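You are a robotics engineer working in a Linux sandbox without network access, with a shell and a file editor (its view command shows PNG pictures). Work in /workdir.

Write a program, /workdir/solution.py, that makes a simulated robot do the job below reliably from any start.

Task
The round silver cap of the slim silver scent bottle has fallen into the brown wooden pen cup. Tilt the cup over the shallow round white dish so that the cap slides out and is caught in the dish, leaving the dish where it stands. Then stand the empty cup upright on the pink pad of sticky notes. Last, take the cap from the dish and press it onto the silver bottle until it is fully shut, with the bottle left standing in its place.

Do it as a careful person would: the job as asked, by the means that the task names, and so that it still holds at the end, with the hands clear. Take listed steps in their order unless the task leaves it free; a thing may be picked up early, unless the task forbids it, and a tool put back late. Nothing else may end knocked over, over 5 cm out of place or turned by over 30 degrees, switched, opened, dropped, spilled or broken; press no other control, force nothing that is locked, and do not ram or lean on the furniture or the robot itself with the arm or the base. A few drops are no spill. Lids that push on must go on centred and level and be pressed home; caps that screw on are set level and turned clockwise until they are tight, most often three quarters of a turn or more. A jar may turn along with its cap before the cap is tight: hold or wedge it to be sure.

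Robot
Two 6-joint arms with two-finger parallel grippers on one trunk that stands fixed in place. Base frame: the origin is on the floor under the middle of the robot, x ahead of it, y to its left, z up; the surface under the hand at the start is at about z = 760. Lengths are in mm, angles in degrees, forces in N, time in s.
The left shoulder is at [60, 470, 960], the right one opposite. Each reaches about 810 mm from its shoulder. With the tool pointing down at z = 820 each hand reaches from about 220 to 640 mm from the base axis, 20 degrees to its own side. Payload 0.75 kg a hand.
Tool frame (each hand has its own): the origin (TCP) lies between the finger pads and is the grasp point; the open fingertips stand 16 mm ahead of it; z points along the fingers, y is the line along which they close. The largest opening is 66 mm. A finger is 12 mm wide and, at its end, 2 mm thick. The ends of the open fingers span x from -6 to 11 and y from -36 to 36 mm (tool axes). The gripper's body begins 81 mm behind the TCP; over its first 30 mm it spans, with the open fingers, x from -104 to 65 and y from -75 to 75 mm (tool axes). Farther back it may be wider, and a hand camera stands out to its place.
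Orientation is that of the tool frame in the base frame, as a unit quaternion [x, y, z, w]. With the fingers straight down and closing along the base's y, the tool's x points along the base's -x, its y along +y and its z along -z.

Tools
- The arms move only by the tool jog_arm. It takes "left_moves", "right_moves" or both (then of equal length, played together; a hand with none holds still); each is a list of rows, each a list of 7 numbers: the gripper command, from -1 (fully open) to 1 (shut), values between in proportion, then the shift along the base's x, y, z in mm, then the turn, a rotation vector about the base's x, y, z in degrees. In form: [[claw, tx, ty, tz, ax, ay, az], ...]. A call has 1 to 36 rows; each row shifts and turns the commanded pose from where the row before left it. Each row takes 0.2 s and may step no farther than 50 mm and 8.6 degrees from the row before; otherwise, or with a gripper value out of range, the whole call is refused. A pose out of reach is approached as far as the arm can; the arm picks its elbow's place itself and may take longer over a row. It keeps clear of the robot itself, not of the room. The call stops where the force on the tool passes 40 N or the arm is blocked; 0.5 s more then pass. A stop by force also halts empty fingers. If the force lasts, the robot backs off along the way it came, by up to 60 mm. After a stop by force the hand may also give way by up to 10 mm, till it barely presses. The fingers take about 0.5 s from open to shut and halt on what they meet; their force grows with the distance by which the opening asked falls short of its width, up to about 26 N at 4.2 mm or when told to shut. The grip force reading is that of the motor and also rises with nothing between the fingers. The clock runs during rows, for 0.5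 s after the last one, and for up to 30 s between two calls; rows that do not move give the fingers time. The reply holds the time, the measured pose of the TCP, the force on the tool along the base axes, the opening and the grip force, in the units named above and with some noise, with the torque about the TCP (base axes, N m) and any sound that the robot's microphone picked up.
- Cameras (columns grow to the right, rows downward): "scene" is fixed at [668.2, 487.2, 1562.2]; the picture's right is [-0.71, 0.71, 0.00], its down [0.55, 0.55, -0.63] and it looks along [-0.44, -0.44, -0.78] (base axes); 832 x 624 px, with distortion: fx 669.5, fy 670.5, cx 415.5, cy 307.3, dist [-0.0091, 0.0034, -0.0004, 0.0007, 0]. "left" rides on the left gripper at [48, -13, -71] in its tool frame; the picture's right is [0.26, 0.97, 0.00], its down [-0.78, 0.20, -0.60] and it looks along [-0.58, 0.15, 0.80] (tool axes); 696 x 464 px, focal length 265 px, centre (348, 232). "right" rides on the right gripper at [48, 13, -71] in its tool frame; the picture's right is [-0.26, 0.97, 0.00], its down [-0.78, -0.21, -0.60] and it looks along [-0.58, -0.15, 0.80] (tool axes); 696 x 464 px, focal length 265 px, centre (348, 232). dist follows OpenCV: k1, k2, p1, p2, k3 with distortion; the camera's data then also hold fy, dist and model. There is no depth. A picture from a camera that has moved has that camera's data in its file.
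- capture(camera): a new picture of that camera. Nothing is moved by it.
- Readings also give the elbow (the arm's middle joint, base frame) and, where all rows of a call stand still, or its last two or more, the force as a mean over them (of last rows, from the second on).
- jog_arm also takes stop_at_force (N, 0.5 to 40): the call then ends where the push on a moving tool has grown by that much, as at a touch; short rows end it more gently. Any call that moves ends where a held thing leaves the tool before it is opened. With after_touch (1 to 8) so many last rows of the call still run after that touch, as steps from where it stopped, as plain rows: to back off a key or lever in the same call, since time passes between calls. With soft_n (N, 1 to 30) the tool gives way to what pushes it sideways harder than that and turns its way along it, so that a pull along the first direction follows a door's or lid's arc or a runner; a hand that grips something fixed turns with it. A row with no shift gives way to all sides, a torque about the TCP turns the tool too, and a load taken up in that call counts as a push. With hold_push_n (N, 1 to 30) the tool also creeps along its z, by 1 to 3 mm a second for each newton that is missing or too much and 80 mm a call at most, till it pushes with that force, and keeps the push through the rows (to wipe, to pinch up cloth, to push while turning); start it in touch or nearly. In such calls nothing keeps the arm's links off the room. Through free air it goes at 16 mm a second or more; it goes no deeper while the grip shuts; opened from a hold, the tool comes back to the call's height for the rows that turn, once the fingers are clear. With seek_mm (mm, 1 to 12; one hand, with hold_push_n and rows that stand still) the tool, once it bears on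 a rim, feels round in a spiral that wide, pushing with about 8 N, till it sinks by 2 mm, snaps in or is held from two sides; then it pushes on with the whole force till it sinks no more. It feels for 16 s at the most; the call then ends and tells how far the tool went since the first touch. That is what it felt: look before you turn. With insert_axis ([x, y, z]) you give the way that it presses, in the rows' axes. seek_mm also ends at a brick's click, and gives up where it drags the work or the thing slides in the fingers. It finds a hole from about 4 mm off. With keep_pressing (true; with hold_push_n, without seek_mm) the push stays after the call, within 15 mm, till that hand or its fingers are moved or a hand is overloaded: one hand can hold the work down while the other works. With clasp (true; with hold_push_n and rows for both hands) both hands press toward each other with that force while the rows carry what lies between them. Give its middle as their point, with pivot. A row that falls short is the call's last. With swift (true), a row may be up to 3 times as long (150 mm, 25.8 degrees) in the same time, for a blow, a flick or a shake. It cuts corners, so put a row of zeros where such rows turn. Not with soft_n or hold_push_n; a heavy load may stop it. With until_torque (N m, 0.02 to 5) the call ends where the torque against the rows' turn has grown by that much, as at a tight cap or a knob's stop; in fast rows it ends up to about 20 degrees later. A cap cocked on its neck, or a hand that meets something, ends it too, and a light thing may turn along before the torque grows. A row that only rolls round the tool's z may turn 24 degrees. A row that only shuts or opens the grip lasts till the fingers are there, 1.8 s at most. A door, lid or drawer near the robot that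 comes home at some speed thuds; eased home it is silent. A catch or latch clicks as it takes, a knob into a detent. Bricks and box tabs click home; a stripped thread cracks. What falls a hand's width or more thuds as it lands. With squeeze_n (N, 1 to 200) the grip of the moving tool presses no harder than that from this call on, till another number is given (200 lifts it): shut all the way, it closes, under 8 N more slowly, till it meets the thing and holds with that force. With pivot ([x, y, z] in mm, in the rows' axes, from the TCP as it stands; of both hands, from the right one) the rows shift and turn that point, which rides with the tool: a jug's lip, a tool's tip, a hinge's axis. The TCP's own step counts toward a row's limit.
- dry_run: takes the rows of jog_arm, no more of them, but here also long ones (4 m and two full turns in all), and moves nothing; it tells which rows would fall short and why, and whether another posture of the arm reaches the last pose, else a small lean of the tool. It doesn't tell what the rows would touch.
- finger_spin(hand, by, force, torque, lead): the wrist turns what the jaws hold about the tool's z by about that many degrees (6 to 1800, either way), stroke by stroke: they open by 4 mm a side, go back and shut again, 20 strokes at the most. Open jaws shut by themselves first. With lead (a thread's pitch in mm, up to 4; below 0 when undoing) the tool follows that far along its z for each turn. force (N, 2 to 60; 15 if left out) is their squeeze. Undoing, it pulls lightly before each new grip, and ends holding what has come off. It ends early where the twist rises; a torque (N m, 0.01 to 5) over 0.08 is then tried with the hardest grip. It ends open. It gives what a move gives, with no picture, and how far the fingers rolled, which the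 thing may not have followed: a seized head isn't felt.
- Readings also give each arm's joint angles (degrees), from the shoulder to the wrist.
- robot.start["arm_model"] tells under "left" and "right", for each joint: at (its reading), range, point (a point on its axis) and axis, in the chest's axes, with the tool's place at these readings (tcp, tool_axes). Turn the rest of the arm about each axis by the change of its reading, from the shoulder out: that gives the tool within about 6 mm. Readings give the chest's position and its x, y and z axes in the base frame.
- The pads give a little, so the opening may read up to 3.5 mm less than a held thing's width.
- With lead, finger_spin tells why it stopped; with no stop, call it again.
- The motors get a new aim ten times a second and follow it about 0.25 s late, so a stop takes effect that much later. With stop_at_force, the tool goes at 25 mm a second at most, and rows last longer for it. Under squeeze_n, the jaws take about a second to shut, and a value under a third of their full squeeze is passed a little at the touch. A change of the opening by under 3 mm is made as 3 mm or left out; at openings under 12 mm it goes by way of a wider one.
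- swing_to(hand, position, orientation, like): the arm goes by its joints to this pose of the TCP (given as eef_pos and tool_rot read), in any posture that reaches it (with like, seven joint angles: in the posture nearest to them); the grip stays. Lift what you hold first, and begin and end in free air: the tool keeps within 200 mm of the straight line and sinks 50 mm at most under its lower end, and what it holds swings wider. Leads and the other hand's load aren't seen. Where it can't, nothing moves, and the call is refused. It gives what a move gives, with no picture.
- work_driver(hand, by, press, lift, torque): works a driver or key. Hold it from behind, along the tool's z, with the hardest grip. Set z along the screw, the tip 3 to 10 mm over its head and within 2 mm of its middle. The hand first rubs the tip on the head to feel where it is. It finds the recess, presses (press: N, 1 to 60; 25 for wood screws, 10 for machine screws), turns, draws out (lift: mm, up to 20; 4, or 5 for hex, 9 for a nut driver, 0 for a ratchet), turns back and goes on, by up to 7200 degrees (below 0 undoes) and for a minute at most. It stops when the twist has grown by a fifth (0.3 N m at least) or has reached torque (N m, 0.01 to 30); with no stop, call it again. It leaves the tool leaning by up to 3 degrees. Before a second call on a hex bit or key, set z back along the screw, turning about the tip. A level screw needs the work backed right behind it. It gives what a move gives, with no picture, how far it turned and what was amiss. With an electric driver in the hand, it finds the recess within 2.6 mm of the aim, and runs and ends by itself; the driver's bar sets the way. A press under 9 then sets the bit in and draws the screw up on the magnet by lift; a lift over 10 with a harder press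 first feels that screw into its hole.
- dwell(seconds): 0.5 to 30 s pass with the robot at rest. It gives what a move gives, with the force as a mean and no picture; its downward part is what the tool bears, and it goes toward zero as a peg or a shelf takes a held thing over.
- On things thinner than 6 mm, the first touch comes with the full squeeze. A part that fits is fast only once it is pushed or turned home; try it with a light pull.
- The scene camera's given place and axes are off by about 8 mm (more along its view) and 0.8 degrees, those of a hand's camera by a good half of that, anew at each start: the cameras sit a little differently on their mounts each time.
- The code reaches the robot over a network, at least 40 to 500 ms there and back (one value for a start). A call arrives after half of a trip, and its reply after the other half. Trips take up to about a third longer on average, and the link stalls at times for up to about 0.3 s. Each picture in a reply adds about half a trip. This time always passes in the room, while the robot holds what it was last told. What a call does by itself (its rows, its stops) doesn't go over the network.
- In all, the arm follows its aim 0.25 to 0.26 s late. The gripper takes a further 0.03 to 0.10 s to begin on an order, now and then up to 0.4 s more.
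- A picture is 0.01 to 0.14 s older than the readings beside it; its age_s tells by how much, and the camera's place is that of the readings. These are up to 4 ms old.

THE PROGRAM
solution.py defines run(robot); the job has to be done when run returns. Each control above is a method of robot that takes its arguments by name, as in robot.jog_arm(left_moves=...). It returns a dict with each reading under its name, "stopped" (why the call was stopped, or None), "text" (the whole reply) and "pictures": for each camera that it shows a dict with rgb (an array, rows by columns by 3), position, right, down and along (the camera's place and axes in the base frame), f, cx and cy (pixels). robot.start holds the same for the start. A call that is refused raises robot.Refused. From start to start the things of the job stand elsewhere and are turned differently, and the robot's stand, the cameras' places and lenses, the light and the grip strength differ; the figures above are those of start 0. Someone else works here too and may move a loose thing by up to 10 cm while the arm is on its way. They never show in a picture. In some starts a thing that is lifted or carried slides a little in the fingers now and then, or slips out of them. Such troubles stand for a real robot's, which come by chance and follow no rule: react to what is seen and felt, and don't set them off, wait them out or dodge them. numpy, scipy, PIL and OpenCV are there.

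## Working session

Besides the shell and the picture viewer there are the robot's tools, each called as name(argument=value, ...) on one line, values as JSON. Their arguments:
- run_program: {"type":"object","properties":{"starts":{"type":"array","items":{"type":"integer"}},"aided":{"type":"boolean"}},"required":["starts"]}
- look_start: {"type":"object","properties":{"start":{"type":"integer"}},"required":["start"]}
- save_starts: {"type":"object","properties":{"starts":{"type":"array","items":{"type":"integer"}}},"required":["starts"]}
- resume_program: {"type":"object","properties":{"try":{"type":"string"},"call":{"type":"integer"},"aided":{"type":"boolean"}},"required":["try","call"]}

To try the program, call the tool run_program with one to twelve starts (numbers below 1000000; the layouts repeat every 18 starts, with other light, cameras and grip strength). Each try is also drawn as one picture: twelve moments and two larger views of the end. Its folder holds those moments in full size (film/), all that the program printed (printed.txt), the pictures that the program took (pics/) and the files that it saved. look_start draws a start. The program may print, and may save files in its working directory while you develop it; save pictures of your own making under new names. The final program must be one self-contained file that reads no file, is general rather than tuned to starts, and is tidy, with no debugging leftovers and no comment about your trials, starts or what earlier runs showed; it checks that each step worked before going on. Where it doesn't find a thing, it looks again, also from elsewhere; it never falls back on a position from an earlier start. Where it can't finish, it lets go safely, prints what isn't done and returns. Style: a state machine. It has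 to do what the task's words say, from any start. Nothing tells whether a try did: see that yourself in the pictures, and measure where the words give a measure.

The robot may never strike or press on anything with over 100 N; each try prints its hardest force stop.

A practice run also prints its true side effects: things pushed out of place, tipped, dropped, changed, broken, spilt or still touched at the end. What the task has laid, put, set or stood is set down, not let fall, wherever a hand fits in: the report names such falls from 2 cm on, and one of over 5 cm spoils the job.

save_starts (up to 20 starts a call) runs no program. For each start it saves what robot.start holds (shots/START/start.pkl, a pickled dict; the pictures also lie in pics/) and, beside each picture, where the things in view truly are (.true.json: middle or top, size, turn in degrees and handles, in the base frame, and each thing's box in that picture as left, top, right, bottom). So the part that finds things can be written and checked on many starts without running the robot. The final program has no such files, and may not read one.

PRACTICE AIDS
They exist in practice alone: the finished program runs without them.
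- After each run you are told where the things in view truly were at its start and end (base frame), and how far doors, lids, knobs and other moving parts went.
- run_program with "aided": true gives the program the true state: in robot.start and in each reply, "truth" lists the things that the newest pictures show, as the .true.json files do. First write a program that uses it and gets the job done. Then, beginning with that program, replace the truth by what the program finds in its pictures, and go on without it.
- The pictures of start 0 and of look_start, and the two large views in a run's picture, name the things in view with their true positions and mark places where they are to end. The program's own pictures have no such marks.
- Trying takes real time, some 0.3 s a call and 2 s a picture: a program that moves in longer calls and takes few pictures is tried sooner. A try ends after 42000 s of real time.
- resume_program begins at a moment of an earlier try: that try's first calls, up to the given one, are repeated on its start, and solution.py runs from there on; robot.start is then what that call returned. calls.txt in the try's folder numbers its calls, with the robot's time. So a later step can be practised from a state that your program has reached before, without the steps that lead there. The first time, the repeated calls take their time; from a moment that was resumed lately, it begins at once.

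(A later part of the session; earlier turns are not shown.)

```bash
cd /workdir; cat src/j_job.py
```

```text
# ---------------------------------------------------------------- the job

PARKED = np.array([0.0, -35.0, 120.0, 0.0, 80.0, 0.0])
POURED = "tilting the cap out of the cup into the dish"
STOOD = "standing the cup on the pad"
SHUT = "pressing the cap home on the bottle"


class Job:
    """The state machine. Each state is a method that checks its own result and gives the next state.
    A state that raises Setback is followed by recover, which goes on from what is not yet done.
    failures counts each arm's setbacks since something was last picked up."""
    MOST_SETBACKS, MOST_VISITS = 14, 12
    AIM_SHIFTS = ((0, 0), (1.3, 0), (-1.3, 0), (0, 0), (0.5, 1.2), (0.5, -1.2), (2.8, 0), (-2.8, 0))

    def __init__(self, robot):
        self.rig = Rig(robot)
        self.layout = Layout(self.rig)
        self.arm = self.rig.arms[0]
        self.done, self.cap_is_out = set(), False
        self.plan = self.gauge = self.cap = self.cup_home = self.first_view = self.handy = None
        self.aim_shifts = itertools.cycle(self.AIM_SHIFTS)
        self.sights, self.rests_tried = [], np.zeros(len(CAP_RESTS))
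        self.visits, self.failures, self.firm_presses = collections.Counter(), collections.Counter(), 0

    def run(self):
        state = self.begin
        while state:
            name = state.__name__
            self.visits[name] += 1
            note("state", name)
            try:
                if self.visits[name] > (self.MOST_SETBACKS if name in ("recover", "survey") else self.MOST_VISITS):
                    print(f"Giving up: {name} has been tried too often.")
                    break
                state = state()
            except Setback as setback:
                print(f"Setback in {name}: {setback}.")
                self.failures[self.arm] += 1
                state = self.recover
        self.let_go()
        for step in (POURED, STOOD, SHUT):
            print("Done:" if step in self.done else "Not done:", step)

    # -- moving about

    def room(self):
        return self.layout.room_for(self.arm)

    def travel(self, arm, goal):
        steepest = 180 if self.cap_is_out or self.failures[self.arm] > 4 else 75
        path = route(arm, self.layout.room_for(arm), arm.joints, goal, max(arm.opening, 20), arm.load, steepest)
        if path is None:
            raise Setback(f"the {arm.name} arm has no free way")
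        arm.run(path)

    def park(self, arm):
        if np.abs(arm.joints - PARKED).max() > 7:
            self.travel(arm, PARKED)

    def set_off(self, plan, otherwise="there is no way to do it"):
        """Takes up a plan and goes to where it begins, with the other arm out of the way."""
        if not plan:
            raise Setback(otherwise)
        note("plan", plan)
        self.plan, self.arm = plan, self.arm if self.arm.load else plan.arm
        self.park(self.rig.other(plan.arm))
        self.travel(plan.arm, plan.path[0])

    def either_arm(self, planner, room=None):
        """The better of the two arms' plans. The arm that is out already is favoured, unless it keeps failing."""
        def merit(plan):
            return plan.merit + 4 * (plan.arm is self.arm) - 25 * max(0, self.failures[plan.arm] - 1)

        plans = [planner(arm, room or self.layout.room()) for arm in self.rig.arms]
        return max(filter(None, plans), key=merit, default=None)

    def anything_moved(self):
        return bool(self.layout.recheck(self.layout.scene()))

    def take_hold(self, shape, held):
        arm = self.arm
        arm.grip(0)
        if not 1.2 * shape.radius < arm.opening < 2.4 * shape.radius:
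            raise Setback(f"the fingers missed the {NAMES[shape]}")
        arm.load = Load(shape, held)
        self.failures.clear()
        self.layout.places.pop(shape, None)

    def pick_up(self, shape, held, lift):
        arm = self.arm
        self.take_hold(shape, held)
        arm.move(shifted(arm.tool, UP * lift), 8)
        follow_load(arm, arm.look())

    def set_down(self, support, place, target, opening):
        """Lowers the load until it touches, and lets go of it.
        target gives the tool's pose for a place of the support."""
        arm, best = self.arm, 0.0
        for rise, doubt in ((22, 17), (10, 10), (-4, 3)):
            view = arm.look()
            follow_load(arm, view)
            if support:
                view.hide(carry(arm.tool, arm.load.points), 4)
                seen = track(view, support, place, doubt, 2)
                note(NAMES[support], seen)
                telling = seen.share > 0.5 or seen.share > 0.15 and seen.fit > best + 0.2
                if seen.fit > GOOD_FIT[support] - 0.12 * (support is DISH) and telling:
                    place, best = seen.frame, seen.fit
                elif not best and seen.share > 0.3:
                    raise self.layout.miss(support)
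            if rise > 0:
                arm.move(shifted(target(place), UP * rise), 5, within=2)
            else:
                arm.lower(shifted(target(place), UP * rise))
        note("down", arm.held[:3, 3] - place[:3, 3], arm.reading("force"))
        thing, arm.load = arm.held, None
        arm.grip(opening)
        return thing, place

    # -- looking round

    def begin(self):
        for arm in self.rig.arms:
            arm.calibrate()
            arm.run(blend(arm.joints, PARKED, 4))
        return self.survey

    def survey(self):
        """Looks for the things that are unknown or in doubt: in the scene, and then with a free hand."""
        layout = self.layout
        view = layout.scene()
        self.first_view, self.handy = self.first_view or view, None
        layout.recheck(view)
        wanted = [CUP, DISH, PAD, CAPPED if CAPPED in layout.places else BOTTLE]
        missing = [shape for shape in wanted if (shape not in layout.places or shape in layout.doubted)
                   and not (self.arm.load and self.arm.load.shape is shape) and not layout.find(view, shape)]
        layout.doubted.clear()
        if CUP in missing and not self.arm.load and self.cup_stuck_in_hand():
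            missing.remove(CUP)
        places = [layout[shape][:3, 3] for shape in missing if shape in layout.places]
        for place in [*places, *block((470, 470), (-80, 360), (TABLE, TABLE), 220)]:
            look = missing and self.either_arm(lambda arm, room: not arm.load and lookout(arm, room, place))
            if look:
                self.set_off(look)
                view = look.arm.look()
                missing = [shape for shape in missing if not layout.find(view, shape)]
        return self.next_step()

    def cup_stuck_in_hand(self):
        """Takes hold of the cup again if it has stuck between open fingers, and gives whether it has."""
        for arm in self.rig.arms:
            view = arm.look().with_nothing_hidden()
            seen = best_hold(view, CUP, arm.tool, swung_cup_seeds(view, arm.tool))
            if seen and seen.sure:
                self.arm = arm
                self.take_hold(CUP, inverse(arm.tool) @ seen.frame)
                return True
        return False

    def next_step(self):
        """The state that is due. A cup that has swung its mouth round to the palm,
        or keeps causing setbacks, is first put down and taken anew."""
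        load, places = self.arm.load, self.layout.places
        if CUP in places and PAD in places:
            if places[CUP][2, 2] < 0.9 or size((places[CUP] - places[PAD])[:2, 3]) > 25:
                self.done.discard(STOOD)
        if load and load.shape is CUP:
            if self.failures[self.arm] > 3:
                return self.lower_load
            if load.frame[0, 2] > -0.45 or self.failures[self.arm] == 3:
                return self.put_cup_down
            return self.reach_pad if self.cap_is_out else self.reach_dish
        if load:
            return self.reach_bottle if STOOD in self.done else self.lay_cap
        if not self.cap_is_out or STOOD not in self.done:
            return self.reach_cup
        if SHUT in self.done:
            return self.finish
        return self.reach_top if CAPPED in places else self.find_cap

    # -- the cup

    def cup_plan(self, cup):
        """The best grasp of the cup. An arm that can both pour and stand it is preferred;
        else the arms share the work."""
        layout = self.layout
        rest = layout.room(without=CUP)

        def planner(arm, room):
            grasp = best_of(cup_grasps(arm, room, cup))
            if not grasp:
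                return None
            load = Load(CUP, inverse(grasp.end) @ cup)
            steps = [(cup_pour, layout[DISH]), (cup_stand, pad_top(layout[PAD]))][self.cap_is_out:]
            moves = [step(arm, rest, load, place) for step, place in steps]
            grasp.leads_on = bool(moves[0])
            if grasp.leads_on:
                grasp.lead_into(moves[0])
            for (step, place), move, cost in zip(steps, moves, (1000, 100)):
                farther = shifted(place, unit((place[:3, 3] - arm.shoulder) * [1, 1, 0]) * 25)
                grasp.merit += move.merit - 25 * (not step(arm, rest, load, farther)) if move else -cost
            return grasp

        return self.either_arm(planner, Room({**layout.places, CUP: cup}, rest.back))

    def reach_cup(self):
        self.set_off(self.cup_plan(self.layout[CUP]), "no arm can take the cup")
        self.arm.grip(66)
        return self.reach_cup if self.anything_moved() else self.take_cup

    def take_cup(self):
        arm, cup = self.arm, self.layout[CUP]
        held = inverse(self.plan.end) @ cup
        for step, doubt in ((1, 19), (2, 4), (3, 3), (3, 2)):
            seen = track(arm.look(), CUP, cup, doubt, 2.5)
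            note("cup", seen, difference(cup, seen.frame))
            if seen.fit < GOOD_FIT[CUP]:
                raise self.layout.miss(CUP)
            cup = seen.frame
            self.layout.measured(CUP, cup)
            arm.move(cup_approach(cup @ inverse(held), cup[:3, 2])[step], 8, within=2)
        self.cup_home = cup[:3, 3]
        self.done.discard(STOOD)
        self.pick_up(CUP, held, 20)
        lean = turn_vector(align(arm.held[:3, 2], UP))
        if size(lean) > 60:
            arm.move(shifted(turned(arm.tool, turn(lean - 50 * unit(lean)), arm.tool[:3, 3]), UP * 30), 8)
        return self.next_step()

    def reach_dish(self):
        plan = cup_pour(self.arm, self.room(), self.arm.load, self.layout[DISH])
        if not plan:
            return self.put_cup_down
        return self.pour if self.bring_cup(plan) else self.next_step()

    def pour(self):
        arm, path = self.arm, self.plan.path
        for tilt, posture in zip(POURING_TILTS[1:], path[1:]):
            arm.run(blend(arm.joints, posture, 2 if tilt <= 90 else 0.35))
            if tilt == 90:
                arm.settle(arm.forward(posture), 3)
            note("tilt", tilt)
        back = [raised(arm, posture, 25) for posture in path[::-1]]
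        arm.run([step for a, b in zip([arm.joints, *back], back) for step in blend(a, b)])
        follow_load(arm, arm.look())
        return self.check_dish

    def check_dish(self):
        layout = self.layout
        plan = cup_stand(self.arm, self.room(), self.arm.load, pad_top(layout[PAD]))
        for posture in [plan.path[0], PARKED] if plan else [PARKED]:
            self.travel(self.arm, posture)
            view = layout.scene()
            if view.agreement(DISH, layout[DISH])[1] > 0.9:
                break
        layout.recheck(view)
        if self.dish_glitters(view):
            self.done.add(POURED)
        self.cap_is_out = POURED in self.done or self.visits["pour"] >= 3
        return self.next_step()

    def dish_glitters(self, view):
        dish = track(view, DISH, self.layout[DISH], 5, 0.7).frame
        glitter = glitter_spot(view, dish, dish[:3, 3], 36)[1]
        note("glitter", glitter)
        return glitter > CAP_GLITTER

    def reach_pad(self):
        plan = cup_stand(self.arm, self.room(), self.arm.load, pad_top(self.layout[PAD]))
        if not plan:
            return self.put_cup_down
        return self.stand_cup if self.bring_cup(plan) else self.next_step()

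    def bring_cup(self, plan):
        """Goes to where a plan for the held cup begins. Gives whether the plan still holds there."""
        arm, load = self.arm, self.arm.load
        self.set_off(plan)
        follow_load(arm, arm.look())
        return not arm.load.differs(load) and not self.anything_moved()

    def leave_cup(self, cup):
        """Draws the open fingers out sideways, since the cup is too wide for them higher up."""
        arm = self.arm
        self.layout.places[CUP] = settled(cup)
        away = cup_approach(arm.tool, cup[:3, 2])[:3]
        reached = [frame for frame in away if arm.trace(straight(arm.tool, frame), arm.joints, -4)]
        arm.move((reached or away)[0], 8)

    def stand_cup(self):
        arm, plan, layout = self.arm, self.plan, self.layout
        cup, pad = self.set_down(PAD, layout[PAD],
                                 lambda pad: stood(arm.load, pad_top(pad), plan.heading, plan.lean), 66)
        self.leave_cup(cup)
        view = arm.look()
        cup = track(view, CUP, pose(cup[:3, 3], align(cup[:3, 2], pad[:3, 2]) @ cup[:3, :3]), 9, 3)
        if cup.fit < GOOD_FIT[CUP]:
            raise layout.miss(CUP)
        view.hide(carry(cup.frame, CUP.hull), 3)
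        under = shifted(pad, UP * (cup.frame - pad_top(pad))[2, 3])
        seen = track(view, PAD, under, 10, 2)
        if seen.fit > GOOD_FIT[PAD] and seen.share > 0.15:
            under = seen.frame
        place = carry(inverse(pad_top(under)), cup.frame[:3, 3])
        note("stood", cup, seen, place, angle_between(cup.frame[:3, 2], pad[:3, 2]))
        layout.places[CUP] = pose(carry(pad_top(layout[PAD]), place * [1, 1, 0]), standing(cup.frame)[:3, :3])
        if np.abs(place[:2]).max() < 14 and angle_between(cup.frame[:3, 2], pad[:3, 2]) < 8:
            self.done.add(STOOD)
        return self.next_step()

    def put_cup_down(self):
        """Sets the cup on a free spot, if possible on one from which an arm can take it on.
        A cup that has turned too far in the fingers to be stood is laid on its side."""
        arm, plans = self.arm, []
        for leans, spot in itertools.product((STANDING_LEANS, [LYING_LEAN]), free_spots(self.room(), self.cup_home)):
            if plans and (plans[-1].leads_on or plans[0].lean not in leans):
                break
            plan = cup_stand(arm, self.room(), arm.load, spot, leans)
            onward = plan and self.cup_plan(settled(plan.end @ arm.load.frame))
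            if onward:
                plan.leads_on, plan.taker, plan.merit = onward.leads_on, onward.arm, plan.merit + onward.merit
                plans.append(plan)
        plan = best_of(plans)
        if not plan:
            raise Setback("there is no room to put the cup down")
        if not self.bring_cup(plan):
            return self.put_cup_down
        cup, _ = self.set_down(None, plan.foot, lambda foot: stood(arm.load, foot, plan.heading, plan.lean), 66)
        self.leave_cup(cup)
        self.failures.clear()
        if plan.taker is not arm:
            self.failures[arm] = 5
            self.layout.correct(-self.layout.error / 2)
        return self.recover if plan.lean == LYING_LEAN else self.next_step()

    # -- the cap

    def look_for_cap(self, place, most):
        """Looks down on a place, and again from other sides if the cap is not seen well.
        Gives whether the cap lies there, and notes how."""
        layout, best, cap = self.layout, 1.0, None
        for _ in range(most):
            look = self.either_arm(lambda arm, room: overlook(arm, room, np.r_[place[:2], TABLE], self.sights))
            if not look:
                break
            self.set_off(look)
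            self.sights.append(look.sight)
            view, dish = self.arm.look(), layout[DISH]
            if size(place[:2] - dish[:2, 3]) < 10:
                dish = self.measure_dish(view)
                place = dish[:3, 3]
            spot, glitter = glitter_spot(view, dish, place, 42)
            seen = glitter > CAP_GLITTER - 0.1 and search_cap(view, dish, spot)
            note("cap", glitter, seen, seen and seen.merit)
            if seen and seen.merit > best:
                best, cap = seen.merit, inverse(dish) @ seen.frame
                if seen.merit > 1.3 and seen.share > 0.98:
                    break
        if cap is None:
            return False
        level = pose(layout[DISH][:3, 3])
        self.cap, self.sights = resting(level @ cap, level), []
        return True

    def measure_dish(self, view):
        seen = track(view, DISH, self.layout[DISH], 15, 2)
        note("dish", seen)
        if seen.fit < GOOD_FIT[DISH] - 0.12:
            raise self.layout.miss(DISH)
        dish = pose(seen.frame[:3, 3], align(UP, seen.frame[:3, 2]))
        self.layout.measured(DISH, dish)
        return dish

    def find_cap(self):
        if self.look_for_cap(self.layout[DISH][:3, 3], 3):
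            self.done.add(POURED)
            return self.reach_cap
        return self.search_table

    def search_table(self):
        self.park(self.arm)
        view = self.layout.scene()
        if self.dish_glitters(view):
            raise Setback("the cap is not made out in the dish")
        if any(self.look_for_cap(place, 2) for place in self.layout.strays(view, self.first_view)):
            return self.reach_cap
        if POURED in self.done:
            raise Setback("the cap is nowhere to be seen")
        self.cap_is_out = False
        return self.next_step()

    def reach_cap(self):
        """Goes for a grasp that leads on to the bottle, or else for one from which the cap can be laid better."""
        cap, dish, bottle = self.cap, self.layout[DISH], self.layout[BOTTLE]
        plan = self.either_arm(lambda arm, room: cap_plan(arm, room, cap, cap_holds(arm, room, bottle)))
        if not plan:
            handy = self.handy_rests()
            plan = self.either_arm(lambda arm, room: cap_turning(arm, room, cap, dish, handy))
        self.set_off(plan, "no hand can take the cap as it lies")
        self.arm.grip(plan.opening)
        return self.take_cap

    def take_cap(self):
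        arm, cap = self.arm, self.cap
        held = inverse(self.plan.end) @ cap
        for step, doubt in ((1, 10), (2, 3), (3, 2), (4, 2)):
            view = arm.look()
            seen = track(view, CAP, cap, doubt, 3, kind=GlitteringSighting)
            note("cap", seen, seen.merit)
            if step == 1:
                seen = self.second_opinion(view, seen)
                if angle_between(seen.frame[:3, 2], cap[:3, 2]) > 22 and seen.merit > 1.1:
                    turning = align(cap[:3, 2], seen.frame[:3, 2])
                    self.cap = resting(turned(cap, turning, carry(cap, CAP.middle)), self.layout[DISH])
                    return self.reach_cap
            if seen.merit < 0.8:
                raise Setback("the cap is not where it was")
            cap = pose(seen.frame[:3, 3], align(cap[:3, 2], seen.frame[:3, 2]) @ cap[:3, :3])
            arm.move(cap_approach(cap @ inverse(held))[step], 6, within=1.5 if step > 1 else 3)
        self.pick_up(CAP, held, 35)
        return self.next_step() if POURED in self.done else self.lay_cap

    def second_opinion(self, view, seen):
        """Searches afresh, from this second side, which way the cap points."""
        expected = carry(self.cap, CAP.middle)
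        spot = view.at_height(view.pixels(carry(seen.frame, CAP.middle)), expected[2])
        other = search_cap(view, shifted(self.layout[DISH], spot - expected), spot)
        note("other", other, other and other.merit)
        return other if other and other.merit > seen.merit + 0.12 else seen

    def handy_rests(self):
        """The merits of the ways in which the cap can rest; those that were tried already count for less."""
        layout = self.layout
        if self.handy is None and BOTTLE in layout.places:
            self.handy = handiness(self.rig.arms, layout.room(), layout[DISH], layout[BOTTLE])
        return (0 if self.handy is None else self.handy) - 20 * self.rests_tried

    def lay_cap(self):
        arm, dish = self.arm, self.layout[DISH]
        plan = cap_laying(arm, self.layout.room(), arm.load, dish, self.handy_rests())
        if not plan:
            return self.lower_load
        self.set_off(plan)
        self.rests_tried += [axis @ CAP_RESTS[plan.rest] > 0.9 for axis in CAP_RESTS]
        self.set_down(DISH, dish, lambda dish: laid(arm.load, dish, plan.end[:3, :3], plan.axis), 36)
        arm.move(cap_approach(arm.tool)[0], 8)
        return self.next_step()

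    # -- the bottle

    def reach_bottle(self):
        arm, load, bottle = self.arm, self.arm.load, self.layout[BOTTLE]
        plan = cap_fitting(arm, self.layout.room(), load, bottle)
        if not plan:
            return self.lay_cap
        self.set_off(plan)
        self.gauge = Gauge(arm, bottle, plan.heading)
        if not self.gauge.measure(19):
            arm.move(shifted(arm.tool, UP * 15 - arm.tool[:3, 2] * 25), 8)
            if not self.gauge.measure(33):
                raise self.layout.miss(BOTTLE)
            self.layout.places[BOTTLE] = standing(self.gauge.bottle)
            return self.reach_bottle
        return self.reach_bottle if arm.load.differs(load) else self.post_watcher

    def post_watcher(self):
        arm, watcher, bottle = self.arm, self.rig.other(self.arm), self.layout[BOTTLE]
        room = self.layout.room([ball for posture in self.plan.path[::2] for ball in arm.balls(posture)])
        post = watch_post(watcher, room, bottle, self.plan.heading + 8 * arm.sign)
        note("plan", post)
        if post:
            with contextlib.suppress(Setback):
                self.travel(watcher, post.path[0])
                watcher.grip(66)
                self.gauge.post(watcher)
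        return self.bring_cap_over

    def bring_cap_over(self):
        arm, gauge = self.arm, self.gauge
        arm.move(cap_descent(arm, arm.load, gauge.bottle, gauge.heading)[1], 8, within=4)
        return self.hook_cap if gauge.measure(5) and gauge.within_reach() else self.reach_bottle

    def hook_cap(self):
        """Comes down in small steps, and stops before a rim that lands on the neck bears on it."""
        arm, gauge = self.arm, self.gauge
        shift = about_z(gauge.heading) @ [*next(self.aim_shifts), 0]
        for height in (28, 18):
            arm.move(shifted(gauge.target(height), shift), 6)
        arm.brace(gauge.target(-8))
        looks, behind, gain = [13, 8], 0.0, 0.0
        for _ in range(90):
            if looks and gauge.foot[2] < looks[0]:
                looks = [height for height in looks if height < gauge.foot[2]]
                gauge.measure(2)
            height = gauge.foot[2]
            if height < -5.5 or behind > (4.5 if gain < 0.5 else 6.5):
                break
            here, below = (gauge.target(each)[:3, 3] + shift for each in (height, height - 1.5))
            note("trail", about_z(-gauge.heading)[:2] @ (arm.tool[:3, 3] - here), height, behind)
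            arm.creep(below - here + (0.4 if height > 3 else 0.2) * (here - arm.tool[:3, 3]),
                      0.3 * (height > 8) * difference(arm.tool, gauge.target(height))[1])
            gain = height - gauge.foot[2]
            behind = max(0.0, 0.9 * behind + (1.5 - gain) * np.interp(height, [2.5, 4, 8, 10], [1, 0.45, 0.45, 0]))
        follow_load(arm, arm.look())
        note("hooked", gauge.foot, shift)
        return self.level_cap if gauge.foot[2] < -4 else self.lift_cap_off

    def lift_cap_off(self):
        arm, gauge = self.arm, self.gauge
        arm.move(shifted(arm.tool, arm.held[:3, 2] * 22), 5, within=7)
        gauge.measure(3)
        return self.hook_cap if gauge.watcher and gauge.within_reach() else self.reach_bottle

    def level_cap(self):
        """Turns the hooked cap upright about the neck inside it, and lets it drop on."""
        arm, hooked, pivot = self.arm, self.arm.tool, carry(self.arm.held, UP * 3)
        lean = turn_vector(align(arm.held[:3, 2], self.gauge.bottle[:3, 2]))
        for share in (0.25, 0.5, 0.75, 1.0):
            target = shifted(turned(hooked, turn(share * lean), pivot), -UP * 3 * share)
            arm.move(target, 4)
            arm.settle(shifted(target, UP * min(0.0, (arm.tool - target)[2, 3])), 2.5)
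            note("level", self.gauge.foot)
            if self.gauge.foot[2] > -2.5:
                return self.lift_cap_off
        self.gauge.measure(3)
        if self.gauge.foot[2] > -5.5:
            return self.lift_cap_off
        arm.load = None
        self.layout.places[CAPPED] = self.layout.places.pop(BOTTLE)
        arm.grip(45)
        arm.move(cap_approach(arm.tool)[0], 8)
        self.park(self.rig.other(arm))
        return self.reach_top

    def reach_top(self):
        self.set_off(self.either_arm(lambda arm, room: cap_press(arm, room, self.layout[CAPPED])),
                     "no hand can press on the cap")
        self.arm.grip(0)
        return self.press_cap

    def press_cap(self):
        """Presses with the fingertips until the cap is heard to snap, and keeps them from pushing sideways."""
        arm, bottle, axes = self.arm, self.layout[CAPPED], self.plan.end[:3, :3]
        for height, doubt in ((22, 17), (12, 4), (6, 2)):
            view = arm.look()
            seen = track(view, CAPPED, bottle, doubt, 2, pivot=UP * CAPPED.height)
            note("capped", seen)
            if seen.fit < 0.7 and track(view, BOTTLE, bottle, doubt, 2, pivot=UP * NECK).fit > seen.fit + 0.15:
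                self.layout.places[BOTTLE] = self.layout.places.pop(CAPPED)
                raise Setback("the cap is not on the bottle")
            if seen.fit < GOOD_FIT[CAPPED]:
                raise self.layout.miss(CAPPED)
            bottle = seen.frame
            arm.move(over_cap(bottle, axes, height), 5, within=2)
        touch = over_cap(bottle, axes, 0)[:3, 3]
        for _ in range(50):
            arm.creep((touch - arm.tool[:3, 3]) * [0.5, 0.5, 0] - UP * 2)
            note("push", arm.tool[:3, 3] - touch, arm.reading("force"))
            force = arm.reading("force")
            if force[2] > 33 or size(force) > 37 or self.rig.heard("snap") or arm.tool[2, 3] < touch[2] - 12:
                break
        self.firm_presses += force[2] > 28 and arm.tool[2, 3] < touch[2] + 5
        for _ in range(30):
            arm.creep((touch - arm.tool[:3, 3]) * [0.5, 0.5, 0] + UP * 4)
            note("lift", arm.tool[:3, 3] - touch, arm.reading("force"))
            if arm.tool[2, 3] > touch[2] + 4:
                break
        arm.move(over_cap(bottle, axes, 40), 8)
        if not self.rig.heard("snap") and self.firm_presses < 2:
            return self.press_cap
        self.done.add(SHUT)
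        return self.finish

    def finish(self):
        for arm in self.rig.arms:
            self.park(arm)
        self.layout.recheck(self.layout.scene())
        state = self.next_step()
        return None if state == self.finish else state

    # -- when something goes wrong

    def back_off(self, arm):
        """Frees a hand from whatever it is at."""
        if arm.load and arm.opening < arm.load.shape.radius:
            arm.load = None
        if arm.tool[2, 3] > TABLE + 200:
            return
        if arm.load:
            away = arm.held[:3, 2] if arm.held[2, 2] > 0.8 else UP
            arm.move(shifted(arm.tool, away * 30), 8)
        else:
            arm.grip(min(66, arm.opening + 14))
            arm.move(shifted(arm.tool, UP * 10 - arm.tool[:3, 2] * 60), 8)

    def recover(self):
        for arm in (self.arm, self.rig.other(self.arm)):
            with contextlib.suppress(Setback):
                self.back_off(arm)
        for arm in (self.rig.other(self.arm), self.arm):
            with contextlib.suppress(Setback):
                self.park(arm)
        return self.survey

    def lower_load(self):
        """Lowers the load until it touches, however it sits in the fingers, and opens the hand."""
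        arm = self.arm
        if arm.load.shape is CAP:
            place = self.layout[DISH][:3, 3] + UP * 8
        else:
            place = free_spots(self.room(), self.cup_home)[0][:3, 3]
        self.set_off(overlook(arm, self.room(), place + UP * 40, rolls=[0]), "there is no room to put it down")
        points = carry(arm.tool, arm.load.points)
        down = shifted(arm.tool, place - np.r_[points[:, :2].mean(0), points[:, 2].min()])
        arm.move(shifted(down, UP * 30), 8)
        arm.lower(shifted(down, -UP * (5 if arm.load.shape is CAP else 15)))
        shape, thing, arm.load = arm.load.shape, arm.held, None
        arm.grip(min(66, arm.opening + 14))
        if shape is CUP:
            self.leave_cup(thing)
        return self.recover

    def let_go(self):
        """Puts down whatever is still held, and takes both hands out of the way."""
        self.failures[self.arm] += 5
        for careful in (True, True, False, False):
            if self.arm.load:
                state = self.put_cup_down if self.arm.load.shape is CUP else self.lay_cap
                with contextlib.suppress(Setback):
                    (state if careful else self.lower_load)()
        self.recover()


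def run(robot):
    Job(robot).run()
```

```bash
cd /workdir; cat src/a_base.py src/b_shapes.py src/c_vision.py
```

```text
"""Pour the scent bottle's cap from the pen cup into the dish, stand the cup on the
sticky notes, and press the cap onto the bottle.

Lengths are in mm and angles in degrees. A pose is a 4 x 4 matrix in the base frame.
A thing's own frame has its origin in the middle of its foot and z along its axis.
"""
import collections
import contextlib
import copy
import functools
import itertools
import math
import re

import cv2
import numpy as np
from scipy.spatial.transform import Rotation

TABLE = 760.0
UP = np.array([0.0, 0.0, 1.0])


# ---------------------------------------------------------------- rigid motions

def turn(vector):
    return cv2.Rodrigues(np.radians(np.asarray(vector, float)))[0]


def turn_vector(rotation):
    return Rotation.from_matrix(rotation).as_rotvec(degrees=True)


def about_x(angle):
    c, s = math.cos(math.radians(angle)), math.sin(math.radians(angle))
    return np.array([[1, 0, 0], [0, c, -s], [0, s, c]])


def about_y(angle):
    c, s = math.cos(math.radians(angle)), math.sin(math.radians(angle))
    return np.array([[c, 0, s], [0, 1, 0], [-s, 0, c]])


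def about_z(angle):
    c, s = math.cos(math.radians(angle)), math.sin(math.radians(angle))
    return np.array([[c, -s, 0], [s, c, 0], [0, 0, 1]])


def aim(heading, pitch, roll=0.0):
    """Axes whose z has this heading and points down by pitch."""
    return about_z(heading) @ about_y(90 + pitch) @ about_z(roll)


def pose(place=(0, 0, 0), axes=None):
    result = np.eye(4)
    result[:3, 3] = place
    if axes is not None:
        result[:3, :3] = axes
    return result


def inverse(frame):
    return pose(-frame[:3, 3] @ frame[:3, :3], frame[:3, :3].T)


def carry(frame, points):
    return np.asarray(points, float) @ frame[:3, :3].T + frame[:3, 3]


def shifted(frame, shift):
    return pose(frame[:3, 3] + shift, frame[:3, :3])


def turned(frame, rotation, pivot):
    return pose(pivot + rotation @ (frame[:3, 3] - pivot), rotation @ frame[:3, :3])


def difference(start, end):
    """The shift and the rotation vector that lead from one pose to another."""
    return end[:3, 3] - start[:3, 3], turn_vector(end[:3, :3] @ start[:3, :3].T)


def size(vector):
    return float(np.linalg.norm(vector))


def unit(vector):
    return vector / max(size(vector), 1e-9)


def wrap(angle, period=360.0):
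    return (angle + period / 2) % period - period / 2


def heading_of(vector):
    return math.degrees(math.atan2(vector[1], vector[0]))


def angle_between(a, b):
    return math.degrees(math.acos(np.clip(unit(a) @ unit(b), -1, 1)))


def align(a, b):
    """The smallest rotation that takes direction a to direction b."""
    return turn(unit(np.cross(a, b)) * angle_between(a, b))


# ---------------------------------------------------------------- shapes
# outline(eye) gives the edges seen from eye, in the thing's frame: points and tangents.

def line_points(start, end, count):
    along = (np.arange(count) + 0.5) / count
    return start + (end - start) * along[:, None], np.tile(unit(end - start), (count, 1))


def ring_points(radius, height, count, phase=0.0):
    a = phase + (np.arange(count) + 0.5) * 2 * np.pi / count
    return (np.c_[radius * np.cos(a), radius * np.sin(a), np.full(count, height)],
            np.c_[-np.sin(a), np.cos(a), np.zeros(count)])


def joined(parts):
    return tuple(np.vstack([np.zeros((0, 3)), *(part[k] for part in parts)]) for k in (0, 1))


class Shape:
    """profile lists (radius, height) from the foot up; spacing is that of outline points."""

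    def __init__(self, profile, spacing):
        self.profile = np.array(profile, float)
        self.spacing = spacing
        self.height = self.profile[-1, 1]
        self.radius = self.profile[:, 0].max()
        self.middle = UP * self.height / 2
        self.hull = np.vstack([ring_points(r, z, 12)[0] for r, z in self.profile])

    def count(self, length):
        return max(1, round(length / self.spacing))

    def wall(self, heights):
        """The radius to keep out of."""
        return np.interp(heights, self.profile[:, 1], self.profile[:, 0])

    def distance(self, points):
        """Roughly how far points lie outside the solid."""
        heights = points[..., 2]
        side = np.hypot(points[..., 0], points[..., 1]) - self.wall(heights)
        ends = np.maximum(-heights, heights - self.height)
        return np.where((side > 0) & (ends > 0), np.hypot(side, ends), np.maximum(side, ends))


class Prism(Shape):
    """A convex solid whose sides face along x and at equal steps from there."""

    def __init__(self, profile, spacing, sides, rim):
        super().__init__(profile, spacing)
        self.sides, self.rim = sides, rim
        self.corners = np.array([ring_points(r, z, sides)[0] for r, z in self.profile])
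        self.hull = self.corners.reshape(-1, 3)

    def outline(self, eye):
        here, after = self.corners, np.roll(self.corners, -1, axis=1)
        normals = np.cross(after[:-1] - here[:-1], here[1:] - here[:-1])
        facing = np.vstack([[eye[2] < 0] * self.sides, ((eye - here[:-1]) * normals).sum(2) > 0,
                            [eye[2] > self.height] * self.sides])
        edges = [(here[k, j], after[k, j]) for k, j in np.argwhere(facing[:-1] != facing[1:])]
        upright = facing[1:-1] != np.roll(facing[1:-1], 1, axis=1)
        edges += [(here[k, j], here[k + 1, j]) for k, j in np.argwhere(upright)]
        if eye[2] - self.height > 0.15 * size(eye):
            rim = ring_points(self.rim, self.height, self.sides)[0]
            edges += [(rim[j - 1], rim[j]) for j in range(self.sides) if facing[-2, j - 1]]
        return joined([line_points(a, b, self.count(size(b - a))) for a, b in edges])


class Lathe(Shape):
    """A round solid; creases are the places in the profile that show as rings."""

    def __init__(self, profile, spacing, creases, sparse_below=0.0):
        super().__init__(profile, spacing)
        self.creases, self.sparse_below = creases, sparse_below

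    def wall(self, heights):
        return self.radius

    def outline(self, eye):
        reach, facing = max(math.hypot(eye[0], eye[1]), 1e-6), math.atan2(eye[1], eye[0])
        parts = []
        for (r0, z0), (r1, z1) in zip(self.profile[:-1], self.profile[1:]):
            cosine = (r0 + (r1 - r0) / (z1 - z0) * (eye[2] - z0)) / reach
            if abs(cosine) < 1:
                thinning = 3 if z1 <= self.sparse_below else 1
                count = self.count(math.hypot(r1 - r0, z1 - z0) / thinning)
                for a in (facing - math.acos(cosine), facing + math.acos(cosine)):
                    out = np.array([math.cos(a), math.sin(a), 0])
                    parts.append(line_points(out * r0 + UP * z0, out * r1 + UP * z1, count))
        for radius, height in self.profile[self.creases]:
            thinning = 3 if height < self.sparse_below else 1
            parts.append(ring_points(radius, height, self.count(2 * np.pi * radius / thinning), facing))
        points, tangents = joined(parts)
        rays = eye - points
        rays /= np.linalg.norm(rays, axis=1)[:, None]
        steps = points[:, None] + rays[:, None] * np.geomspace(0.6, self.height, 20)[None, :, None]
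        wall = np.interp(steps[..., 2], self.profile[:, 1], self.profile[:, 0], left=0, right=0)
        seen = ~(np.hypot(steps[..., 0], steps[..., 1]) < wall - 0.1).any(1)
        return points[seen], tangents[seen]


class Bowl(Shape):
    """An open dish: its rim and, where the rim does not hide it, the edge of its floor."""

    def __init__(self, profile, spacing, floor):
        super().__init__(profile, spacing)
        self.floor = floor

    def surface(self, radii):
        return np.interp(radii, [self.floor[0] + 2, self.radius - 1], [8, self.height + 1])

    def distance(self, points):
        radii = np.hypot(points[..., 0], points[..., 1])
        above = points[..., 2] - self.surface(radii)
        side = radii - self.radius - 1
        return np.where(side > 0, np.hypot(side, np.maximum(above, 0)), above * np.interp(radii, [25, 35], [1, 0.8]))

    def outline(self, eye):
        points, tangents = ring_points(*self.floor, self.count(np.pi * self.floor[0]))
        crossing = points + (eye - points) * (self.height - self.floor[1]) / (eye[2] - self.floor[1])
        seen = (np.hypot(crossing[:, 0], crossing[:, 1]) < self.radius - 4) & (eye[2] > self.height)
        return joined([ring_points(self.radius, self.height, self.count(2 * np.pi * self.radius)),
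                       (points[seen], tangents[seen])])


class Fingers:
    """The edges of both fingers near their tips, in the tool's frame."""
    middle = np.array([3.0, 0.0, 16.0])

    def __init__(self, opening):
        half = opening / 2 - 0.1
        tip_front, tip_back = np.array([7.7, half, 16]), np.array([-2.0, half, 16])
        back, outer_tip = np.array([-16.6, half + 4, -25]), np.array([7.7, half + 2.3, 16])
        outer = np.array([14.1, half + 15.3, -15])
        edges = [(tip_front, tip_back, 0.1, 0.9, 8), (tip_back, back, 0.03, 1, 20), (outer_tip, outer, 0.04, 1, 20)]
        points, tangents = joined([line_points(a + (b - a) * s, a + (b - a) * e, n) for a, b, s, e, n in edges])
        wedge = np.array([tip_front, tip_back, outer_tip, tip_back + (back - tip_back) * 2.2,
                          outer_tip + (outer - outer_tip) * 2.2, [20, half + 3, -52]])
        mirror = np.array([1, -1, 1])
        self.edges = joined([(points, tangents), (points * mirror, tangents * mirror)])
        self.wedges = (wedge, wedge * mirror)

    def outline(self, eye):
        return self.edges


CUP = Prism([(27.8, 0), (38.4, 92.6), (29.3, 105)], 3.5, sides=6, rim=28.2)
PAD = Prism([(53.7, 0), (53.7, 10)], 4.0, sides=4, rim=53.7)
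DISH = Bowl([(31, 0), (54, 23)], 4.0, floor=(30, 4))
BOTTLE = Lathe([(14.6, 0), (12.6, 8), (12.7, 23), (13.4, 39), (15.6, 60), (17.6, 75.4), (15.75, 92.7), (6.7, 102.8),
                (6.3, 115.5), (4.0, 115.6), (4.0, 121.5)], 1.5, creases=[0, 5, 6, 7, 8, 10], sparse_below=76)
CAP = Lathe([(9.3, 0), (12.9, 5.9), (9.5, 13.7), (13.2, 21.9), (12.95, 31.3), (3.6, 39.2)], 1.5, creases=range(6))
NECK, SEAT = 116.8, 106.5
CAPPED = Lathe([*BOTTLE.profile[:8], (6.6, SEAT - 0.1), *(CAP.profile + [0, SEAT])], 1.5,
               creases=[0, 5, 6, 7, 9, 10, 11, 12, 13, 14], sparse_below=76)


# ---------------------------------------------------------------- fitting shapes to pictures

class View:
    """A picture, the pose of its camera, and the pixels that nothing known hides."""

    def __init__(self, picture, camera=None):
        if camera is None:
            axes = np.c_[picture["right"], picture["down"], picture["along"]]
            camera = pose(picture["position"], Rotation.from_matrix(axes).as_matrix())
        self.camera = camera
        self.focal = np.array([picture["f"], picture.get("fy", picture["f"])])
        self.centre = np.array([picture["cx"], picture["cy"]]) - 0.5
        self.distortion = picture.get("dist")
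        self.fixed = self.distortion is not None
        self.image = cv2.GaussianBlur(np.asarray(picture["rgb"], np.float32), (0, 0), 0.8)
        self.inside = np.pad(np.ones(np.subtract(self.image.shape[:2], 6), np.uint8), 3)
        self.free = self.inside.copy()
        dx, dy = (cv2.Sobel(self.image, cv2.CV_32F, *order) / 8 for order in ((1, 0), (0, 1)))
        self.tensor = np.dstack([(dx * dx - dy * dy).sum(2), 2 * (dx * dy).sum(2), (dx * dx + dy * dy).sum(2)])
        self.grain = 3 * float(np.percentile(self.tensor[..., 2], 35)) + 2.0
        self.fields = {}

    def white(self):
        """The colour of the table, which fills most of the strip in front of the robot."""
        strip = block((280, 520), (-250, 450), (TABLE, TABLE))
        pixels = self.pixels(strip[self.depths(strip) > 40])
        columns, rows = pixels[self.shows(pixels)].round().astype(int).T
        return np.median(self.image[rows, columns] if len(rows) > 20 else self.image.reshape(-1, 3), 0) + 2

    def glitter(self):
        """Near 1 where the picture has fine detail, as on polished metal, and near 0 where it is smooth."""
        detail = np.log(self.image + 12)
        detail -= cv2.GaussianBlur(detail, (0, 0), 2.5)
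        energy = sum(cv2.Sobel(detail, cv2.CV_32F, *order) ** 2 for order in ((1, 0), (0, 1))).sum(2)
        return cv2.GaussianBlur(energy / (energy + 20 * np.percentile(energy[self.free > 0], 25)), (0, 0), 1.0)

    def wood(self):
        """Every fourth pixel's share of all that is brown; below 0 where it is plainly not brown."""
        red, rest = self.image[::4, ::4, 0], self.image[::4, ::4, 1:].max(2)
        brown = np.clip((red - 1.35 * rest) / (0.1 * (red + rest) + 3), -1, 1)
        return brown / (np.maximum(brown, 0).sum() + 1)

    @property
    def eye(self):
        return self.camera[:3, 3]

    def depths(self, points):
        return (points - self.eye) @ self.camera[:3, 2]

    def pixels(self, points):
        local = (np.asarray(points, float) - self.eye) @ self.camera[:3, :3]
        flat = local[..., :2] / np.maximum(local[..., 2:], 2.0)
        if self.distortion is not None:
            k1, k2, p1, p2, k3 = self.distortion
            x, y = np.clip(flat[..., 0], -2, 2), np.clip(flat[..., 1], -2, 2)
            r2 = x * x + y * y
            gain = 1 + r2 * (k1 + r2 * (k2 + r2 * k3))
            flat = np.stack([x * gain + 2 * p1 * x * y + p2 * (r2 + 2 * x * x),
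                             y * gain + p1 * (r2 + 2 * y * y) + 2 * p2 * x * y], -1)
        return self.centre + self.focal * flat

    def ray(self, pixel):
        return unit(self.camera[:3, :3] @ np.r_[(pixel - self.centre) / self.focal, 1])

    def at_height(self, pixel, height):
        ray = self.ray(pixel)
        return self.eye + ray * (height - self.eye[2]) / min(ray[2], -1e-3)

    def region(self, points, stride=1):
        """The pixels within the convex hull of the points."""
        mask = np.zeros(self.free[::stride, ::stride].shape, np.uint8)
        corners = (np.clip(self.pixels(points), -8000, 8000) / stride).round().astype(np.int32)
        return cv2.fillConvexPoly(mask, cv2.convexHull(corners), 1)

    def hide(self, points, margin=3):
        self.free[cv2.dilate(self.region(points), np.ones((2 * margin + 1,) * 2, np.uint8)) > 0] = 0
        self.fields = {}

    def with_nothing_hidden(self):
        view = copy.copy(self)
        view.free, view.fields = self.inside, {}
        return view

    def shows(self, pixels):
        rows, columns = self.free.shape
        column, row = pixels[:, 0].round().clip(0, columns - 1), pixels[:, 1].round().clip(0, rows - 1)
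        return self.free[row.astype(int), column.astype(int)] > 0

    def field(self, blur):
        """Edge directions as doubled angles, near unit length on clear edges of any contrast."""
        if blur not in self.fields:
            energy = cv2.GaussianBlur(self.tensor[..., 2], (0, 0), 2.0)
            field = self.tensor[..., :2] / (0.5 * (self.tensor[..., 2] + energy) + self.grain)[..., None]
            field *= self.free[..., None]
            self.fields[blur] = cv2.GaussianBlur(field, (0, 0), blur) if blur else field
        return self.fields[blur]

    def outline(self, shape, frame):
        """The shape's edge points, their pixels, and their normals in the picture."""
        points, tangents = shape.outline(carry(inverse(frame), self.eye))
        points, tangents = carry(frame, points), tangents @ frame[:3, :3].T
        ahead = self.depths(points) > 15
        points, tangents = points[ahead], tangents[ahead]
        pixels = self.pixels(points)
        along = self.pixels(points + 0.2 * tangents) - pixels
        along /= np.linalg.norm(along, axis=1)[:, None] + 1e-9
        return points, pixels, np.c_[along[:, 1], -along[:, 0]]

    def nearest_edges(self, pixels, normals, reach):
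        """How far along each normal the most likely edge lies, and a weight for it."""
        offsets = np.arange(-reach - 1, reach + 1.01, 0.5)
        lines = pixels[:, None] + normals[:, None] * offsets[None, :, None]
        sideways = np.c_[-normals[:, 1], normals[:, 0]][:, None]
        profile = sum(cv2.remap(self.image, (lines + k * sideways).astype(np.float32), None, cv2.INTER_CUBIC,
                                borderMode=cv2.BORDER_REPLICATE) for k in (-1.3, 0, 1.3)) / 3
        slope = np.linalg.norm(profile[:, 2:] - profile[:, :-2], axis=2)
        before, here, after = slope[:, :-2], slope[:, 1:-1], slope[:, 2:]
        offsets = offsets[2:-2]
        merit = np.sqrt(here) * ((here > before) & (here >= after)) * np.exp(-1.1 * (offsets / reach) ** 2)
        best = np.arange(len(pixels)), merit.argmax(1)
        a, b, c = before[best], here[best], after[best]
        found = merit[best] > 0
        distance = offsets[best[1]] + found * 0.25 * (a - c) / np.minimum(a - 2 * b + c, -1e-6)
        return distance, found * b * b / (b * b + 4 * self.grain)

    def agreement(self, shape, frame, blur=0):
        """How well the picture's edges follow the outline (about 0 to 1), and the share in sight."""
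        _, pixels, normals = self.outline(shape, frame)
        seen = self.shows(pixels)
        if seen.sum() < 12:
            return 0.0, 0.0
        sampled = cv2.remap(self.field(blur), pixels[seen][None].astype(np.float32), None, cv2.INTER_LINEAR)[0]
        return float((sampled * doubled(normals[seen])).sum(1).mean()), float(seen.mean())


def doubled(normals):
    return np.c_[normals[:, 0] ** 2 - normals[:, 1] ** 2, 2 * normals[:, 0] * normals[:, 1]]


def sweep(view, shape, seeds, reach, keep, blur=1.5):
    """Slides each seed's outline over the picture by up to reach pixels; gives the best poses."""
    field = np.pad(view.field(blur), ((2 * reach,) * 2, (2 * reach,) * 2, (0, 0)))
    width = 2 * reach + 1
    peaks = []
    for seed in seeds:
        _, pixels, normals = view.outline(shape, seed)
        corners = pixels.round().astype(int) + reach
        inside = ((corners >= 0) & (corners + width <= field.shape[1::-1])).all(1)
        if inside.sum() < 12:
            continue
        stride = 1 + inside.sum() // 130
        corners, weights = corners[inside][::stride], doubled(normals[inside][::stride]).astype(np.float32)
        total = np.zeros((width, width), np.float32)
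        for (x, y), weight in zip(corners, weights):
            total += cv2.transform(field[y:y + width, x:x + width], weight[None])
        total *= stride / len(pixels)
        middle = carry(seed, shape.middle)
        for _ in range(2):
            _, score, _, spot = cv2.minMaxLoc(total)
            ray = view.ray(view.pixels(middle) + np.array(spot) - reach)
            peaks.append((score, shifted(seed, view.eye + ray * size(middle - view.eye) - middle)))
            cv2.circle(total, spot, 6, -1.0, -1)
    return [frame for _, frame in sorted(peaks, key=lambda peak: -peak[0])[:keep]]


class Prior:
    """Where a shape is expected, with the spreads of its place and of its lean. The place is that of
    the pivot, a point in the shape's frame, or else that of its middle."""

    def __init__(self, frame, place, tilt, pivot=None):
        self.frame, self.pivot = frame, pivot
        self.weights = np.diag(1 / np.r_[np.broadcast_to(place, 3), np.broadcast_to(tilt, 3)])

    def centre(self, shape, frame):
        return carry(frame, shape.middle if self.pivot is None else self.pivot)

    def misfit(self, shape, frame):
        """The weighted departure of a pose; a turn about the shape's own axis does not count."""
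        lean = turn_vector(align(self.frame[:3, 2], frame[:3, 2]))
        return self.weights @ np.r_[self.centre(shape, frame) - self.centre(shape, self.frame), lean]


def refine(views, shape, frame, prior, reaches=(5, 4, 3, 2, 2, 1.5)):
    """Moves a pose until the shape's outline lies on the edges of all views."""
    for reach in reaches:
        middle = prior.centre(shape, frame)
        rows, gaps, weights = [np.zeros((0, 6))], [[]], [[]]
        for view in views:
            points, pixels, normals = view.outline(shape, frame)
            seen = view.shows(pixels)
            if seen.sum() < 8:
                continue
            points, pixels, normals = points[seen], pixels[seen], normals[seen]
            gap, weight = view.nearest_edges(pixels, normals, reach)
            slope = np.stack([((view.pixels(points + step) - pixels) * normals).sum(1) * 10
                              for step in np.eye(3) / 10], 1)
            rows.append(np.c_[slope, np.radians(np.cross(points - middle, slope))])
            gaps.append(gap)
            weights.append(weight)
        rows, gaps, weights = np.vstack(rows), np.concatenate(gaps), np.concatenate(weights)
        spin = np.r_[0, 0, 0, frame[:3, 2]]
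        springs = prior.weights @ (np.eye(6) - np.outer(spin, spin))
        pull = springs.T @ prior.misfit(shape, frame)
        stiffness = springs.T @ springs + np.outer(spin, spin) * (0.03 if isinstance(shape, Prism) else 100)
        step = np.zeros(6)
        for scale in (1.0, 0.5, 0.3, 0.25):
            trust = weights / (1 + ((gaps - rows @ step) / (scale * reach)) ** 2) / (0.5 * reach) ** 2
            step = np.linalg.solve(rows.T @ (rows * trust[:, None]) + stiffness, rows.T @ (trust * gaps) - pull)
        frame = shifted(turned(frame, turn(step[3:]), middle), step[:3])
    return frame
```

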